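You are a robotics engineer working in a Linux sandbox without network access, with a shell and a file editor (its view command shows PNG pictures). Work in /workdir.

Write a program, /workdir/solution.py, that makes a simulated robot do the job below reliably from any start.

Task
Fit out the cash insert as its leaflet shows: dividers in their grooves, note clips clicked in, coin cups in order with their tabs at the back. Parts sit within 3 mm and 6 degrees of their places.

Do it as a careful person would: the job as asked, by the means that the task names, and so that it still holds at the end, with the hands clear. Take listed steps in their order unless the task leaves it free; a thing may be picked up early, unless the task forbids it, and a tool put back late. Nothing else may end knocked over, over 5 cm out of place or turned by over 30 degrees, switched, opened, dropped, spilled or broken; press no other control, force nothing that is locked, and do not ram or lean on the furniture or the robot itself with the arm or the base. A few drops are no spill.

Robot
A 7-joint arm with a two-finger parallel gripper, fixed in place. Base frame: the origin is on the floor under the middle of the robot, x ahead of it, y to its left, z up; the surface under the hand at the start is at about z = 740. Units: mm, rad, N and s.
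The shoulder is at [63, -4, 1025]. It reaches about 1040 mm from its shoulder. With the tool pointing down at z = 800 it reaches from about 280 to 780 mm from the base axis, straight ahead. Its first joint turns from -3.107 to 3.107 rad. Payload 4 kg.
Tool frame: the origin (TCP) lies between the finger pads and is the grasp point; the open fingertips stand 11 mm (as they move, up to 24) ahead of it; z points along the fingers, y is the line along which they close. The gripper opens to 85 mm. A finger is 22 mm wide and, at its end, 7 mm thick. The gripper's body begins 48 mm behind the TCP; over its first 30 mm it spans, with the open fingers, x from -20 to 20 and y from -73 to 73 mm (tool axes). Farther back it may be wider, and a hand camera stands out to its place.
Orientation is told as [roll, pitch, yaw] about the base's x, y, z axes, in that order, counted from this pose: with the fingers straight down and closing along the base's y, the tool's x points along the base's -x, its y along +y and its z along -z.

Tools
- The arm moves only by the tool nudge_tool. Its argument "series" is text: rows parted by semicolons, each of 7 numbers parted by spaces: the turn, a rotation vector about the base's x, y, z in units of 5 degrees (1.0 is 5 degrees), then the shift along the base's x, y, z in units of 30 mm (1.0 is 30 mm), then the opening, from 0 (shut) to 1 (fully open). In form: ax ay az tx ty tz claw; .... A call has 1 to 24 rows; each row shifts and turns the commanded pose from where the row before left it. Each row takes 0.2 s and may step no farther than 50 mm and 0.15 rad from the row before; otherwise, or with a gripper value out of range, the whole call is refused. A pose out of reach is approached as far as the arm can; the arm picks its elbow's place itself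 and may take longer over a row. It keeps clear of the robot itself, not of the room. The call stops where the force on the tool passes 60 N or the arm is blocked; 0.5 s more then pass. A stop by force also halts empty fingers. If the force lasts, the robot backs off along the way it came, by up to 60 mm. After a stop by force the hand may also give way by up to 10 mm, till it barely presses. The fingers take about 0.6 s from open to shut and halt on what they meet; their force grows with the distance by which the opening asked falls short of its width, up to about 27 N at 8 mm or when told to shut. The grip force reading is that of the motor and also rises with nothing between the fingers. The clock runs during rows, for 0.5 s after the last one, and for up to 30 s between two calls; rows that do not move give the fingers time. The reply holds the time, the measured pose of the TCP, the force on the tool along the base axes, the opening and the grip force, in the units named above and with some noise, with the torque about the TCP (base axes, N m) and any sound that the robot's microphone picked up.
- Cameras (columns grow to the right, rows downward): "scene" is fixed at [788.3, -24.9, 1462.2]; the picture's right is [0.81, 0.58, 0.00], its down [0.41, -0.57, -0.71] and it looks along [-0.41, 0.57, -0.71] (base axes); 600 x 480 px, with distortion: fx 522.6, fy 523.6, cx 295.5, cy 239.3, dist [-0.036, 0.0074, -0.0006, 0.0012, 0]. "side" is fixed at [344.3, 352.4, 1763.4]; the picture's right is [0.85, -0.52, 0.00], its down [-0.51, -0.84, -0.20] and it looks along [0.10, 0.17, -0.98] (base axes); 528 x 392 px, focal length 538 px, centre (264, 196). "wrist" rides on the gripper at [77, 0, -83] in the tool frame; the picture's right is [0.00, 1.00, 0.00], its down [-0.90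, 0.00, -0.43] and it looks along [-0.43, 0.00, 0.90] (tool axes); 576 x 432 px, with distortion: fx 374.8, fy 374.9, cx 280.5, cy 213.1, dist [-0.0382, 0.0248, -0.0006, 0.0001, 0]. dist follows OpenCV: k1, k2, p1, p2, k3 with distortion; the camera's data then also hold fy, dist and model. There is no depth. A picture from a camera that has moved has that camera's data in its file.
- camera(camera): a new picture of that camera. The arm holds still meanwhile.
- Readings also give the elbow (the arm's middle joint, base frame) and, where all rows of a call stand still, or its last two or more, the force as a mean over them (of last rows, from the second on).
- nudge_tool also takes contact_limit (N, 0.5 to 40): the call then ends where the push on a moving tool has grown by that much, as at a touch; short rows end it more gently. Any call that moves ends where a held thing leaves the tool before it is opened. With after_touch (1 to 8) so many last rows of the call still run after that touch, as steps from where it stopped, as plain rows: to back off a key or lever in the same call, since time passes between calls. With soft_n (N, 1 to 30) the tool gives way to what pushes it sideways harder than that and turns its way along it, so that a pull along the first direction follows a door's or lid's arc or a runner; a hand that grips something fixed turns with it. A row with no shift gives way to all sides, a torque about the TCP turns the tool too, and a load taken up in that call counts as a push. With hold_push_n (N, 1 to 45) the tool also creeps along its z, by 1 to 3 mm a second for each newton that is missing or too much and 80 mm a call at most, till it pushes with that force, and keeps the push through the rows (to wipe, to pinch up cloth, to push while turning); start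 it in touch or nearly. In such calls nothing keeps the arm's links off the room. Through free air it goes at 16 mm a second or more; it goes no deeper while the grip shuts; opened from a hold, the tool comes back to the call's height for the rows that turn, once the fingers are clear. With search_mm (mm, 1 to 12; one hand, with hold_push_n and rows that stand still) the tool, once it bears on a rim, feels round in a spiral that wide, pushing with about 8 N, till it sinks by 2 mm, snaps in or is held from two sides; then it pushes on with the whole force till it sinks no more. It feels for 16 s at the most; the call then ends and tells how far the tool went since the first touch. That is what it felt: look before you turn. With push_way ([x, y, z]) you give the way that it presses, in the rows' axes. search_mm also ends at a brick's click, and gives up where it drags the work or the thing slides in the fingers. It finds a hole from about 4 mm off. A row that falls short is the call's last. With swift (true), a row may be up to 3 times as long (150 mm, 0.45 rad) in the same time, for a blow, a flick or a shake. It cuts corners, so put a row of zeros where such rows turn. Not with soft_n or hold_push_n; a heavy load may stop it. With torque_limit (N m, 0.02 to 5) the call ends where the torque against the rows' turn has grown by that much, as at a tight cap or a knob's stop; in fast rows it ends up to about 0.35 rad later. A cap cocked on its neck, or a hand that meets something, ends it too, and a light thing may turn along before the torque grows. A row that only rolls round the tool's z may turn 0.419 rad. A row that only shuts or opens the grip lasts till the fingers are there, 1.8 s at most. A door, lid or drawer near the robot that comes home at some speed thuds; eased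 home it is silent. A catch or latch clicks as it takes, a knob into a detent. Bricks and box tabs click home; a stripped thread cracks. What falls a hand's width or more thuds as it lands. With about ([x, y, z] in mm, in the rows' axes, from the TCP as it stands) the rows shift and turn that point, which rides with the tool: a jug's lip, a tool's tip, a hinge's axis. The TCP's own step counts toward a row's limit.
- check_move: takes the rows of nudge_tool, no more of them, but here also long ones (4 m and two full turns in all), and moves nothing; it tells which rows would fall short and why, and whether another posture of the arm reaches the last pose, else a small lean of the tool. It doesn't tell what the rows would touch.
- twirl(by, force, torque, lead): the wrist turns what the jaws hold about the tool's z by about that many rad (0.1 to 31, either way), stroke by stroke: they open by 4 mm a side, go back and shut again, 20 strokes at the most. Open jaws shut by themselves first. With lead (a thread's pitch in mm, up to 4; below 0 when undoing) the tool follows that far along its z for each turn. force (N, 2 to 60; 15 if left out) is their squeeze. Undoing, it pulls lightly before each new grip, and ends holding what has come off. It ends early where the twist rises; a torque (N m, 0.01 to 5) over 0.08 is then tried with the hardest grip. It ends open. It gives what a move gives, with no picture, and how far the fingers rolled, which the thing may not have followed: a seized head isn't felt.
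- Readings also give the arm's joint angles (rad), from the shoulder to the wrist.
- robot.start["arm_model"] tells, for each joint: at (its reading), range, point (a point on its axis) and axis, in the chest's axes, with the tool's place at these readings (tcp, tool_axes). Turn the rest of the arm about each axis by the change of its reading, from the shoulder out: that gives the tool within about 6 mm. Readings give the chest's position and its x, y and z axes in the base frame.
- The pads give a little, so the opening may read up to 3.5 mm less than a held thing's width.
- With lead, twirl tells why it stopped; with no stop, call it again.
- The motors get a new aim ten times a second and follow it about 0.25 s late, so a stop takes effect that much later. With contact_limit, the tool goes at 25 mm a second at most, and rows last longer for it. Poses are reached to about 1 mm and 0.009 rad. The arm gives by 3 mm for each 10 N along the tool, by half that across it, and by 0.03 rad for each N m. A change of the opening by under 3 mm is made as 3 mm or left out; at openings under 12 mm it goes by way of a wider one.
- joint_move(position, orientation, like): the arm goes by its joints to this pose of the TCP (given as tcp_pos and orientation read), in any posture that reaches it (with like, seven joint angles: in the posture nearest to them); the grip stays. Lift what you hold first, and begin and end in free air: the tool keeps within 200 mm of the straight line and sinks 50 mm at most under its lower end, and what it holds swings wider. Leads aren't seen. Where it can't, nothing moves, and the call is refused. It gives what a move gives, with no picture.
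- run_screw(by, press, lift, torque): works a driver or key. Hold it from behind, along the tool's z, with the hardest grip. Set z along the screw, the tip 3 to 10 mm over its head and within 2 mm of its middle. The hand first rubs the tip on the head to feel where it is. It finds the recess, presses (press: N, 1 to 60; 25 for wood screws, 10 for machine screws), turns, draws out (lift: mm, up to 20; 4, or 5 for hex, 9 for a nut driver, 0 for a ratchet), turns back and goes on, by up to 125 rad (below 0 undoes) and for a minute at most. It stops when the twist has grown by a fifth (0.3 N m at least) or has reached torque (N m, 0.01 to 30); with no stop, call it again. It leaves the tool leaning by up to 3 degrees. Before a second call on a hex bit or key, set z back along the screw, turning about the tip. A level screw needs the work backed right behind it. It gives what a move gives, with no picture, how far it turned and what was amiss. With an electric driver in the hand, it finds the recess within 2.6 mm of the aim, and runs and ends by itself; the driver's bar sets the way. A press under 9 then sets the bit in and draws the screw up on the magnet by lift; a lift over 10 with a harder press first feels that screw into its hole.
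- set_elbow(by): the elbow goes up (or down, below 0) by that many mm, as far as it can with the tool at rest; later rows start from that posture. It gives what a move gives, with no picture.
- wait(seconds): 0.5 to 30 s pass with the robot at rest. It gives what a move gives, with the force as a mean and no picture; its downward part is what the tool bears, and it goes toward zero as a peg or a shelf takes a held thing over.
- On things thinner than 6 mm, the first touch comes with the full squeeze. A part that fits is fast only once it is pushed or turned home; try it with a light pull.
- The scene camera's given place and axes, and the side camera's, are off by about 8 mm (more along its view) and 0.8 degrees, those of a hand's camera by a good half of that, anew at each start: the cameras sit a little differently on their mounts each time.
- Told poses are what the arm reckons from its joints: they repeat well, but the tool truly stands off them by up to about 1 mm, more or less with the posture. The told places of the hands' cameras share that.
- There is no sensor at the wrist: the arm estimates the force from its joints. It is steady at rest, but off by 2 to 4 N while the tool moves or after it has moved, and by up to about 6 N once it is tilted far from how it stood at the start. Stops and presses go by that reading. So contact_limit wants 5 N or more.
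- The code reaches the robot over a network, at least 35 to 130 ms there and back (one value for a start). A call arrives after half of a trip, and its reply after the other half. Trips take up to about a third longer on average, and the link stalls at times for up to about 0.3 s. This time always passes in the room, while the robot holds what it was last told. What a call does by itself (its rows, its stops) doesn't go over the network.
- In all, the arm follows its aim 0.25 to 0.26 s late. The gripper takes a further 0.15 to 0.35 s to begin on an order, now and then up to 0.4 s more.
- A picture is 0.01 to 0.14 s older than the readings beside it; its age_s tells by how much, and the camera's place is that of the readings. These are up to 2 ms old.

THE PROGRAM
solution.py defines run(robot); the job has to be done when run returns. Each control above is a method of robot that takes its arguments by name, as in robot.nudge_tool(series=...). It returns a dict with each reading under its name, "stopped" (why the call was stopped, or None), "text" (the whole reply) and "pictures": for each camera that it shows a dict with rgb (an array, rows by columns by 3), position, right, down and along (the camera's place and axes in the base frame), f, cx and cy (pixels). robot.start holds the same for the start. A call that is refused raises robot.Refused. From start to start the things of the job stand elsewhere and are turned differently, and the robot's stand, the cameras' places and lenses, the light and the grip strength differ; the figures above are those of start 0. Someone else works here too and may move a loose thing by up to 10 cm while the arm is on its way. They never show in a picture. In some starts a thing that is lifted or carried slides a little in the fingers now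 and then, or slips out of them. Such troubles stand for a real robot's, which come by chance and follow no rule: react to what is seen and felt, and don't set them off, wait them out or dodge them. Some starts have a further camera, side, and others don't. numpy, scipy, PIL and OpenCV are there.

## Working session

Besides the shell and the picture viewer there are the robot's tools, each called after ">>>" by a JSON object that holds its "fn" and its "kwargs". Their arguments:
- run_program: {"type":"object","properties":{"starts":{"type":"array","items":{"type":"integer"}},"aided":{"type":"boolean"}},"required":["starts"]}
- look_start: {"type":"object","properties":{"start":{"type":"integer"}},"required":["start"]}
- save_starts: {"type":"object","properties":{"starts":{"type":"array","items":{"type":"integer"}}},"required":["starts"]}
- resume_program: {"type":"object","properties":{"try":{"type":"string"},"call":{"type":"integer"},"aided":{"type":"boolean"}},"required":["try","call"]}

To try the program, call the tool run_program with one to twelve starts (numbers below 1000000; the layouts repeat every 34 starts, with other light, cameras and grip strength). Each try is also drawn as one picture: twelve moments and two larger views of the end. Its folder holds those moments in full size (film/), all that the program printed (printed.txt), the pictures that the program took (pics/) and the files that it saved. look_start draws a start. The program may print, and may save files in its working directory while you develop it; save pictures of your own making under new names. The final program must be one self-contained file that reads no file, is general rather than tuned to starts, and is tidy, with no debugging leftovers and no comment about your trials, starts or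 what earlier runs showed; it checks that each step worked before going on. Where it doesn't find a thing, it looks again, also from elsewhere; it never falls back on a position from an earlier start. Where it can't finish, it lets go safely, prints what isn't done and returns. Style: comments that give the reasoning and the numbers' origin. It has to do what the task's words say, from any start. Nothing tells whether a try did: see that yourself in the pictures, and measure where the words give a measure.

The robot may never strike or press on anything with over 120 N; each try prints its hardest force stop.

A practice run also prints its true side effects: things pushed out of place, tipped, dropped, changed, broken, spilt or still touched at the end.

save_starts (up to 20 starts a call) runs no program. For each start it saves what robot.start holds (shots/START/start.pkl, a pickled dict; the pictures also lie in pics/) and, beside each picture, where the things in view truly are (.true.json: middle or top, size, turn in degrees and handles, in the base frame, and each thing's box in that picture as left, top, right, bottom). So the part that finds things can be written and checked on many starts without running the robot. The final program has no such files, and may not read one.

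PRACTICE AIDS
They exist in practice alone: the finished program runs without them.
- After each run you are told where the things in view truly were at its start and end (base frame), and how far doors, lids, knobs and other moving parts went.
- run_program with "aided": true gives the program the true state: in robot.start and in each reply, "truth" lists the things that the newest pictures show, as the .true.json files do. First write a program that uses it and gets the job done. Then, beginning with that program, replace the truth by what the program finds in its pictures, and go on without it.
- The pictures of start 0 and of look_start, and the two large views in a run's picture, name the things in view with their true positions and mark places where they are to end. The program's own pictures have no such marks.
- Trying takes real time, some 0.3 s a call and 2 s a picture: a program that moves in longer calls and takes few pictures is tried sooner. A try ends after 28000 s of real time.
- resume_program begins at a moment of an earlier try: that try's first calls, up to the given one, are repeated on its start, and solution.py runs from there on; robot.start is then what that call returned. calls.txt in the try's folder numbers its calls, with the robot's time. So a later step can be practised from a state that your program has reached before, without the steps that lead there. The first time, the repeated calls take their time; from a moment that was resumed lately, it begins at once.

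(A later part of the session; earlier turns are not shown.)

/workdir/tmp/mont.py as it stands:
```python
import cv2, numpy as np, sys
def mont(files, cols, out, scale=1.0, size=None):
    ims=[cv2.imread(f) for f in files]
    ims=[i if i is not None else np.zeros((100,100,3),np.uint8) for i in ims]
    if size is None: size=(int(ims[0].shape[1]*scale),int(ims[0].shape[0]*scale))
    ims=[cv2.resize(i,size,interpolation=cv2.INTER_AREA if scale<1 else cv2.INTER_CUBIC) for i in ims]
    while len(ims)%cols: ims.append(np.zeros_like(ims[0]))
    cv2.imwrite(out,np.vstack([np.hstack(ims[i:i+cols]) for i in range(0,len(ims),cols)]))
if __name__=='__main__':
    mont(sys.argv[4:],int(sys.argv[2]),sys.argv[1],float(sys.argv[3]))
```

View /workdir/tmp/a.png

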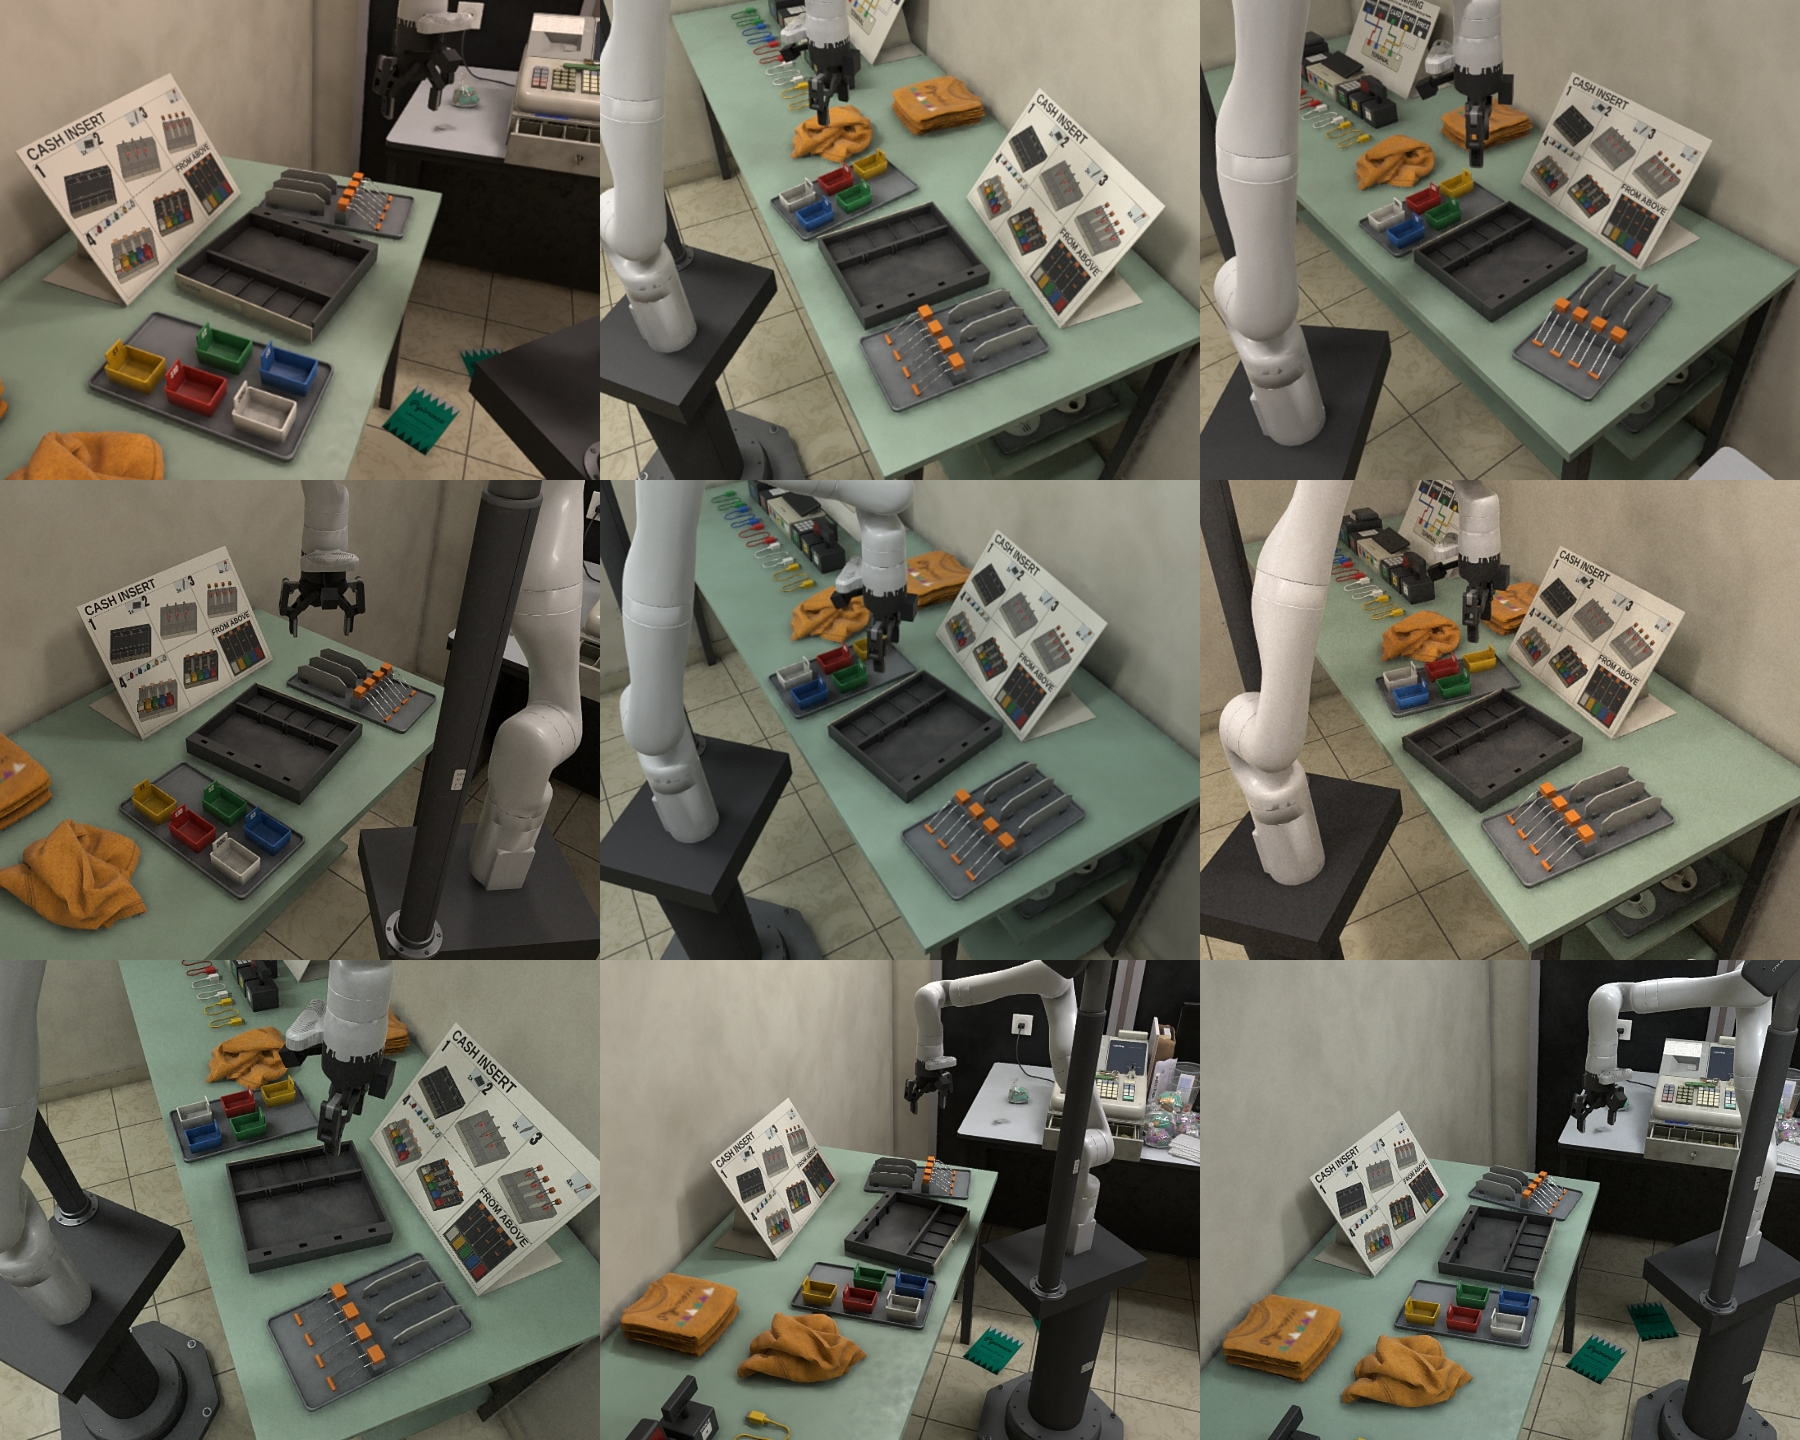

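```bash
cd /workdir; cat > tmp/lib0.py <<'E'
import numpy as np, cv2, pickle
from scipy.spatial.transform import Rotation as Rot
R0=np.diag([-1.,1,-1])
def rot_of(o): return Rot.from_euler('xyz',o).as_matrix()@R0
def Rz(a): return Rot.from_rotvec([0,0,a]).as_matrix()
def tool(yaw,pitch=0.0): return Rz(yaw)@Rot.from_rotvec([0,pitch,0]).as_matrix()@R0
class Arm:
    def __init__(s,robot):
        s.r=robot; s.last=robot.start; s.claw=min(1.0,robot.start['grip_width']/85); s.log=[]
    @property
    def p(s): return np.array(s.last['tcp_pos'],float)
    @property
    def R(s): return rot_of(s.last['orientation'])
    def rows(s,p,R,claw=None,step=45,astep=0.14,p0=None,R0_=None):
        if claw is not None: s.claw=claw
        p0=s.p if p0 is None else p0; R0_=s.R if R0_ is None else R0_
        d=np.array(p,float)-p0; rv=Rot.from_matrix(R@R0_.T).as_rotvec()
        n=max(1,int(np.ceil(max(np.linalg.norm(d)/step,np.linalg.norm(rv)/astep))))
        return [list(rv/n/np.radians(5))+list(d/n/30)+[s.claw]]*n
    def send(s,rows,**k):
        for i in range(0,len(rows),24):
            s.last=s.r.nudge_tool(series='; '.join(' '.join('%.4f'%v for v in r) for r in rows[i:i+24]),**k)
        return s.last
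    def go(s,p,R=None,claw=None,step=45,**k):
        R=s.R if R is None else R
        s.send(s.rows(p,R,claw,step),**k)
        print('go',np.round(p,1),'->',s.last['tcp_pos'],s.last['orientation'],s.last['wrist_force'],s.last['grip_width'],s.last['stopped'],'t',s.last['clock'],list(s.last['pictures']))
        return s.last
    def grip(s,w):
        s.claw=w/85
        s.send([[0]*6+[s.claw]])
        print('grip',w,s.last['grip_width'],s.last['grip_force'],s.last['tcp_pos'],s.last['wrist_force'])
    def pic(s,c='wrist'):
        r=s.r.camera(camera=c); s.last=r; s.log.append(r); return r['pictures'][c]
E
cat tmp/lib0.py > solution.py; cat >> solution.py <<'E'
def run(robot):
    a=Arm(robot)
    T=robot.start['truth']
    T=T['things'] if isinstance(T,dict) else T
    ins=[t for t in T if 'insert' in t['name']][0]
    c=np.array(ins['centre']); yaw=np.radians(ins['yaw']+90)
    b=np.array([np.cos(yaw),np.sin(yaw),0]); r=np.array([np.sin(yaw),-np.cos(yaw),0])
    def view(target,yaw,pitch,dist):
        R=tool(yaw,pitch)
        along=R@np.array([-0.43,0,0.903]); cam=np.array(target)-along*dist
        p=cam-R@np.array([77,0,-83])
        a.go(p,R); a.pic(); print(a.last['joint angles'])
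    a.go([300,400,1050],tool(yaw)); print(a.last['text']); print(a.last.keys())
    a.pic(); print(a.last['text'])
    view(c,yaw,0,380)
    view(c,yaw,0.44,330)
    view(c+b*80,yaw,0.44,200)
    view(c+b*80,yaw,0.,200)
    view(c-b*50,yaw,0.44,200)
    view(c-b*50,yaw,0.,200)
    view(c+b*320+[0,0,110],yaw,-0.4,330)
    cl=np.mean([t['centre'] for t in T if 'clip' in t['name']],0)
    dv=np.mean([t['centre'] for t in T if 'divider' in t['name']],0)
    a.go([350,400,1000],tool(yaw))
    view(cl,yaw,0,200)
    view(dv,yaw,0,200)
    view(dv,yaw-1.57,-0.3,220)
    view(cl,yaw-1.57,-0.3,220)
    a.go([350,400,1000],tool(yaw))
    cp=np.mean([t['centre'] for t in T if 'cup' in t['name']],0)
    view(cp,yaw,0,280)
    view(cp-b*70,yaw,0,180)
    view(cp-b*70,yaw+1.57,-0.3,200)
    pickle.dump(a.log,open('log.pkl','wb'))
E
```

```text
(no output)
```

>>> {"fn": "run_program", "kwargs": {"starts": [0], "aided": true}}

```text
start 0: the program crashed; ended at 2 s after 2 calls; force stops 0; side effects: none; picture: runs/004_start0/film.png
truly, at the start (base frame, mm): spare cash insert middle [408.0, 531.0, 760.0], turned -46.0 degrees; note divider middle [594.0, 435.0, 769.0], turned -40.0 degrees; note divider middle [630.0, 404.0, 769.0], turned -40.0 degrees; note divider middle [667.0, 373.0, 769.0], turned -40.0 degrees; coin cup middle [149.0, 680.0, 769.0], turned -45.0 degrees; coin cup middle [292.0, 825.0, 769.0], turned -45.0 degrees; coin cup middle [279.0, 698.0, 769.0], turned -45.0 degrees; coin cup middle [205.0, 624.0, 769.0], turned -45.0 degrees; coin cup middle [222.0, 754.0, 769.0], turned -45.0 degrees; note clip middle [491.0, 332.0, 770.0], turned -40.0 degrees; note clip middle [521.0, 306.0, 770.0], turned -40.0 degrees; note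 clip middle [552.0, 280.0, 770.0], turned -40.0 degrees; note clip middle [582.0, 254.0, 770.0], turned -40.0 degrees; narrow parts tray middle [579.0, 343.0, 759.0], turned -40.0 degrees
truly, at the end (base frame, mm): spare cash insert middle [408.0, 531.0, 760.0], turned -46.0 degrees; note divider middle [594.0, 435.0, 769.0], turned -40.0 degrees; note divider middle [630.0, 404.0, 769.0], turned -40.0 degrees; note divider middle [667.0, 373.0, 769.0], turned -40.0 degrees; coin cup middle [149.0, 680.0, 769.0], turned -45.0 degrees; coin cup middle [292.0, 825.0, 769.0], turned -45.0 degrees; coin cup middle [279.0, 698.0, 769.0], turned -45.0 degrees; coin cup middle [205.0, 624.0, 769.0], turned -45.0 degrees; coin cup middle [222.0, 754.0, 769.0], turned -45.0 degrees; note clip middle [491.0, 332.0, 770.0], turned -40.0 degrees; note clip middle [521.0, 306.0, 770.0], turned -40.0 degrees; note clip middle [552.0, 280.0, 770.0], turned -40.0 degrees; note clip middle [582.0, 254.0, 770.0], turned -40.0 degrees; narrow parts tray middle [579.0, 343.0, 759.0], turned -40.0 degrees; narrow parts tray middle [250.0, 726.0, 746.0], turned -45.0 degrees
go [ 300  400 1050] -> [299.8, 400.6, 1049.5] [-0.002, 0.003, 0.768] [0.7, -1.2, -0.5] 85.3 None t 1.8 []
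clock: 1.8
tcp_pos: [299.8, 400.6, 1049.5]
orientation: [-0.002, 0.003, 0.768]
wrist_force: [0.7, -1.2, -0.5]
wrist_torque: [0.22, 0.1, 0.05]
grip_width: 85.3
grip_force: 0.1
joint angles: [0.808, 0.412, -0.342, 1.353, 0.136, 1.405, 2.763]
elbow: [178.9, 116.1, 1411.0]
joints allow a turn about the tool's z of: [6.283, -0.349]
chest position: [-0.0, 0.2, 1024.9]
chest axes: [[1.0, 0.0, 0.0], [0.0, 1.0, 0.0], [0.0, 0.0, 1.0]]
dict_keys(['stopped', 'text', 'clock', 'tcp_pos', 'orientation', 'wrist_force', 'wrist_torque', 'grip_width', 'grip_force', 'joint angles', 'elbow', "joints allow a turn about the tool's z of", 'chest position', 'chest axes', 'truth', 'pictures'])
taken
Traceback (most recent call last):
  File "solution.py", line 49, in run
    view(c,yaw,0,380)
    ~~~~^^^^^^^^^^^^^
  File "solution.py", line 46, in view
    a.go(p,R); a.pic(); print(a.last['joint angles'])
    ~~~~^^^^^
  File "solution.py", line 26, in go
    s.send(s.rows(p,R,claw,step),**k)
           ~~~~~~^^^^^^^^^^^^^^^
  File "solution.py", line 16, in rows
    p0=s.p if p0 is None else p0; R0_=s.R if R0_ is None else R0_
       ^^^
  File "solution.py", line 11, in p
    def p(s): return np.array(s.last['tcp_pos'],float)
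                              ~~~~~~^^^^^^^^^^^
KeyError: 'tcp_pos'
```

```bash
cd /workdir; sed -i 's/r=s.r.camera(camera=c); s.last=r; s.log.append(r); return r\[.pictures.\]\[c\]/r=s.r.camera(camera=c); s.log.append((s.last,r)); return r["pictures"][c]/' tmp/lib0.py; cat tmp/lib0.py > solution.py; cat >> solution.py <<'E'
def run(robot):
    a=Arm(robot)
    T=robot.start['truth']
    T=T['things'] if isinstance(T,dict) else T
    ins=[t for t in T if 'insert' in t['name']][0]
    c=np.array(ins['centre']); yaw=np.radians(ins['yaw']+90)
    b=np.array([np.cos(yaw),np.sin(yaw),0]); r=np.array([np.sin(yaw),-np.cos(yaw),0])
    def view(target,yaw,pitch,dist):
        R=tool(yaw,pitch)
        along=R@np.array([-0.43,0,0.903]); cam=np.array(target)-along*dist
        p=cam-R@np.array([77,0,-83])
        a.go(p,R); a.pic(); print(a.last['joint angles'])
    a.go([300,400,1050],tool(yaw))
    view(c,yaw,0,380)
    view(c,yaw,0.44,330)
    view(c+b*80,yaw,0.44,220)
    view(c+b*80,yaw,0.,220)
    view(c-b*50,yaw,0.,220)
    view(c+b*320+[0,0,110],yaw,-0.4,330)
    cl=np.mean([t['centre'] for t in T if 'clip' in t['name']],0)
    dv=np.mean([t['centre'] for t in T if 'divider' in t['name']],0)
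    a.go([350,400,1000],tool(yaw-0.5))
    view(cl,yaw-0.5,0,220)
    view(dv,yaw-1.57,-0.3,240)
    view(cl,yaw-1.57,-0.3,240)
    a.go([450,400,1000],tool(yaw-2.5))
    y2=yaw-np.pi
    view(cl,y2,0,220)
    view(dv,y2,0,220)
    a.go([450,450,1000],tool(y2))
    view(c,y2,0,330)
    view(c,y2,0,220)
    view(c+b*80,y2,0.3,220)
    a.go([350,500,1000],tool(y2))
    cp=np.mean([t['centre'] for t in T if 'cup' in t['name']],0)
    view(cp,y2,0,280)
    view(cp-b*70,y2,0,200)
    view(cp-b*70,yaw-1.57,-0.3,220)
    view(cp-b*70,yaw,-0.3,220)
    a.pic('scene'); a.pic('side')
    pickle.dump(a.log,open('log.pkl','wb'))
E
```

```text
(no output)
```

>>> {"fn": "run_program", "kwargs": {"starts": [0], "aided": true}}

```text
start 0: the program ran to its end; ended at 54 s after 43 calls; force stops 0; side effects: none; picture: runs/005_start0/film.png
truly, at the start (base frame, mm): spare cash insert middle [408.0, 531.0, 760.0], turned -46.0 degrees; note divider middle [594.0, 435.0, 769.0], turned -40.0 degrees; note divider middle [630.0, 404.0, 769.0], turned -40.0 degrees; note divider middle [667.0, 373.0, 769.0], turned -40.0 degrees; coin cup middle [149.0, 680.0, 769.0], turned -45.0 degrees; coin cup middle [292.0, 825.0, 769.0], turned -45.0 degrees; coin cup middle [279.0, 698.0, 769.0], turned -45.0 degrees; coin cup middle [205.0, 624.0, 769.0], turned -45.0 degrees; coin cup middle [222.0, 754.0, 769.0], turned -45.0 degrees; note clip middle [491.0, 332.0, 770.0], turned -40.0 degrees; note clip middle [521.0, 306.0, 770.0], turned -40.0 degrees; note clip middle [552.0, 280.0, 770.0], turned -40.0 degrees; note clip middle [582.0, 254.0, 770.0], turned -40.0 degrees; narrow parts tray middle [579.0, 343.0, 759.0], turned -40.0 degrees
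truly, at the end (base frame, mm): spare cash insert middle [408.0, 531.0, 760.0], turned -46.0 degrees; note divider middle [594.0, 435.0, 769.0], turned -40.0 degrees; note divider middle [630.0, 404.0, 769.0], turned -40.0 degrees; note divider middle [667.0, 373.0, 769.0], turned -40.0 degrees; coin cup middle [149.0, 680.0, 769.0], turned -45.0 degrees; coin cup middle [292.0, 825.0, 769.0], turned -45.0 degrees; coin cup middle [279.0, 698.0, 769.0], turned -45.0 degrees; coin cup middle [205.0, 624.0, 769.0], turned -45.0 degrees; coin cup middle [222.0, 754.0, 769.0], turned -45.0 degrees; note clip middle [491.0, 332.0, 770.0], turned -40.0 degrees; note clip middle [521.0, 306.0, 770.0], turned -40.0 degrees; note clip middle [552.0, 280.0, 770.0], turned -40.0 degrees; note clip middle [582.0, 254.0, 770.0], turned -40.0 degrees; narrow parts tray middle [250.0, 726.0, 746.0], turned -45.0 degrees; orange t-shirt middle [84.0, 922.0, 766.0], its own corners (two of the hem, then the upper outer ends) [[77.0, 940.0, 741.0], [60.0, 874.0, 741.0], [50.0, 833.0, 745.0], [89.0, 1020.0, 741.0]], the middle of its top edge [3.0, 840.0, 741.0], 24% lying open
.695]
go [ 535.   653.6 1042.7] -> [517.4, 637.5, 1026.2] [-0.001, -0.368, 0.768] [0.6, -1.8, 1.0] 85.3 None t 12.6 []
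[0.972, 1.152, -0.291, 0.044, 0.365, 1.588, 2.941]
go [ 350  400 1000] -> [350.5, 399.7, 1000.3] [0.003, -0.005, 0.269] [0.0, -0.2, 0.3] 85.3 None t 15.4 []
go [519.5 288.3 885.7] -> [519.5, 289.0, 885.5] [0.002, 0.004, 0.27] [0.0, -0.2, -0.5] 85.3 None t 18.0 []
[0.415, 0.714, -0.253, 1.377, 0.185, 1.077, 2.714]
go [585.5 450.4 889. ] -> [585.3, 450.1, 889.2] [-0.002, -0.295, -0.803] [-2.1, -1.0, -0.7] 85.3 None t 21.2 []
[0.866, 1.121, 0.131, 0.524, 0.178, 1.517, 1.518]
go [491.6 339.4 890. ] -> [491.4, 339.2, 888.8] [0.0, -0.304, -0.803] [-2.9, -0.7, -1.1] 85.3 None t 23.6 []
[0.927, 0.714, 0.168, 1.389, 0.223, 1.065, 1.429]
go [ 450  400 1000] -> [450.8, 400.3, 1000.3] [0.002, -0.003, -1.737] [-1.5, 0.2, 0.6] 85.3 None t 25.9 []
go [549.2 305.2 885.7] -> [548.1, 306.2, 887.2] [0.002, 0.007, -2.369] [-0.4, 0.4, 0.2] 85.3 None t 28.2 []
[0.756, 0.773, 0.382, 1.264, -0.288, 1.152, 0.415]
go [643.  416.2 884.7] -> [642.5, 415.7, 883.9] [0.0, 0.0, -2.374] [-0.3, -0.5, 0.2] 85.3 None t 30.8 []
[0.627, 1.316, 0.45, 0.038, -0.447, 1.789, 0.159]
go [ 450  450 1000] -> [451.4, 449.4, 999.7] [-0.002, 0.0, -2.375] [-0.5, 1.7, 0.1] 85.3 None t 33.9 []
go [454.7 576.1 975. ] -> [453.7, 563.5, 977.4] [0.0, 0.002, -2.377] [1.7, -0.2, -1.1] 85.3 None t 36.1 []
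[0.972, 1.182, 0.572, 0.042, -0.564, 1.923, -0.185]
go [420.7 543.2 875.7] -> [420.3, 542.4, 876.0] [-0.002, 0.002, -2.37] [-0.4, 0.4, -0.8] 85.3 None t 38.2 []
[1.189, 1.0, 0.574, 0.873, -0.485, 1.374, 0.021]
go [453.1 574.5 875.7] -> [453.1, 574.7, 875.2] [0.004, 0.297, -2.369] [-0.8, -0.5, 0.0] 85.3 None t 39.7 []
[1.279, 0.916, 0.616, 1.138, -0.534, 0.935, 0.096]
go [ 350  500 1000] -> [350.0, 499.7, 1000.2] [0.002, 0.004, -2.374] [0.8, -0.7, -0.1] 85.3 None t 41.4 []
go [260.6 746.3 938.8] -> [293.9, 653.2, 961.9] [-0.005, 0.002, -2.379] [-0.6, -0.2, 0.0] 85.3 None t 43.7 []
[1.236, 1.206, 0.62, 0.037, -0.616, 1.902, -0.454]
go [185.5 673.8 866.6] -> [184.7, 673.5, 866.1] [0.002, -0.003, -2.372] [0.1, 0.6, 0.0] 85.3 None t 45.8 []
[1.545, 1.124, 0.62, 0.623, -0.553, 1.497, -0.428]
go [143.6 704.2 874.3] -> [170.7, 681.4, 868.2] [0.059, -0.089, -1.825] [-1.2, -0.1, 0.3] 85.3 None t 48.5 []
[1.443, 1.34, 0.705, 0.035, -0.649, 1.868, -0.089]
go [142.4 632.2 874.3] -> [142.0, 631.9, 874.3] [0.0, -0.301, 0.77] [0.4, 1.8, 1.0] 85.3 None t 54.0 []
[1.717, 0.789, 0.335, 1.319, -0.049, 0.836, 2.436]
```

```bash
cd /workdir; ls runs/005_start0 runs/005_start0/pics; head -30 runs/005_start0/printed.txt; cat runs/005_start0/calls.txt | cut -c1-150 | head -20; python3 tmp/mont.py tmp/a.png 3 1 $(ls runs/005_start0/pics/*wrist.png | head -10 | tail -9);  python3 tmp/mont.py tmp/b.png 3 1 $(ls runs/005_start0/pics/*wrist.png | tail -9)
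```

```text
runs/005_start0:
calls.txt
film
film.png
log.pkl
pics
printed.txt
solution.py

runs/005_start0/pics:
000_scene.json
000_scene.png
000_side.json
000_side.png
000_wrist.json
000_wrist.png
003_wrist.json
003_wrist.png
006_wrist.json
006_wrist.png
008_wrist.json
008_wrist.png
010_wrist.json
010_wrist.png
012_wrist.json
012_wrist.png
015_wrist.json
015_wrist.png
019_wrist.json
019_wrist.png
021_wrist.json
021_wrist.png
024_wrist.json
024_wrist.png
027_wrist.json
027_wrist.png
030_wrist.json
030_wrist.png
034_wrist.json
034_wrist.png
036_wrist.json
036_wrist.png
038_wrist.json
038_wrist.png
042_wrist.json
042_wrist.png
044_wrist.json
044_wrist.png
047_wrist.json
047_wrist.png
050_wrist.json
050_wrist.png
051_scene.json
051_scene.png
052_side.json
052_side.png
go [ 300  400 1050] -> [300.2, 400.8, 1049.8] [0.0, 0.003, 0.768] [0.8, -1.3, -0.6] 85.3 None t 1.8 []
go [ 345.8  471.  1020.1] -> [345.9, 470.9, 1020.6] [0.002, 0.002, 0.766] [-0.3, -0.9, 0.4] 85.3 None t 2.9 []
[0.876, 0.627, -0.293, 1.087, 0.169, 1.45, 2.772]
go [431.6 553.8 982.2] -> [390.1, 512.3, 999.8] [0.002, 0.223, 0.765] [-1.1, -0.2, 0.4] 85.3 None t 5.1 []
[0.965, 1.091, -0.073, 0.22, 0.01, 2.051, 2.904]
go [489.5 609.7 872.1] -> [391.3, 513.6, 996.8] [0.002, 0.223, 0.765] [-0.3, 0.2, 0.2] 85.3 None t 6.1 []
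[0.965, 1.101, -0.072, 0.204, 0.01, 2.054, 2.904]
go [452.9 574.3 875.7] -> [451.9, 574.3, 875.2] [-0.002, 0.002, 0.77] [-1.2, 0.2, 0.1] 85.3 None t 7.9 []
[0.958, 1.14, -0.063, 0.483, 0.058, 1.52, 2.925]
go [359.4 484.  875.7] -> [360.4, 483.8, 876.7] [-0.002, -0.003, 0.768] [-0.9, 0.6, -0.2] 85.3 None t 9.7 []
[0.826, 0.792, -0.363, 1.279, 0.288, 1.117, 2.695]
go [ 535.   653.6 1042.7] -> [517.4, 637.5, 1026.2] [-0.001, -0.368, 0.768] [0.6, -1.8, 1.0] 85.3 None t 12.6 []
[0.972, 1.152, -0.291, 0.044, 0.365, 1.588, 2.941]
go [ 350  400 1000] -> [350.5, 399.7, 1000.3] [0.003, -0.005, 0.269] [0.0, -0.2, 0.3] 85.3 None t 15.4 []
go [519.5 288.3 885.7] -> [519.5, 289.0, 885.5] [0.002, 0.004, 0.27] [0.0, -0.2, -0.5] 85.3 None t 18.0 []
[0.415, 0.714, -0.253, 1.377, 0.185, 1.077, 2.714]
go [585.5 450.4 889. ] -> [585.3, 450.1, 889.2] [-0.002, -0.295, -0.803] [-2.1, -1.0, -0.7] 85.3 None t 21.2 []
[0.866, 1.121, 0.131, 0.524, 0.178, 1.517, 1.518]
go [491.6 339.4 890. ] -> [491.4, 339.2, 888.8] [0.0, -0.304, -0.803] [-2.9, -0.7, -1.1] 85.3 None t 23.6 []
[0.927, 0.714, 0.168, 1.389, 0.223, 1.065, 1.429]
go [ 450  400 1000] -> [450.8, 400.3, 1000.3] [0.002, -0.003, -1.737] [-1.5, 0.2, 0.6] 85.3 None t 25.9 []
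go [549.2 305.2 885.7] -> [548.1, 306.2, 887.2] [0.002, 0.007, -2.369] [-0.4, 0.4, 0.2] 85.3 None t 28.2 []
[0.756, 0.773, 0.382, 1.264, -0.288, 1.152, 0.415]
go [643.  416.2 884.7] -> [642.5, 415.7, 883.9] [0.0, 0.0, -2.374] [-0.3, -0.5, 0.2] 85.3 None t 30.8 []
[0.627, 1.316, 0.45, 0.038, -0.447, 1.789, 0.159]
go [ 450  450 1000] -> [451.4, 449.4, 999.7] [-0.002, 0.0, -2.375] [-0.5, 1.7, 0.1] 85.3 None t 33.9 []
go [454.7 576.1 975. ] -> [453.7, 563.5, 977.4] [0.0, 0.002, -2.377] [1.7, -0.2, -1.1] 85.3 None t 36.1 []
[0.972, 1.182, 0.572, 0.042, -0.564, 1.923, -0.185]
go [420.7 543.2 875.7] -> [420.3, 542.4, 876.0] [-0.002, 0.002, -2.37] [-0.4, 0.4, -0.8] 85.3 None t 38.2 []
[1.189, 1.0, 0.574, 0.873, -0.485, 1.374, 0.021]
1 1.8 s nudge_tool
2 2.9 s nudge_tool
3 3.0 s camera
4 5.1 s nudge_tool
5 5.3 s camera
6 6.1 s nudge_tool
7 6.3 s camera
8 7.9 s nudge_tool
9 8.1 s camera
10 9.7 s nudge_tool
11 9.8 s camera
12 12.6 s nudge_tool
13 12.7 s camera
14 15.4 s nudge_tool
15 18.0 s nudge_tool
16 18.1 s camera
17 21.2 s nudge_tool
18 21.3 s camera
19 23.6 s nudge_tool
20 23.8 s camera
```

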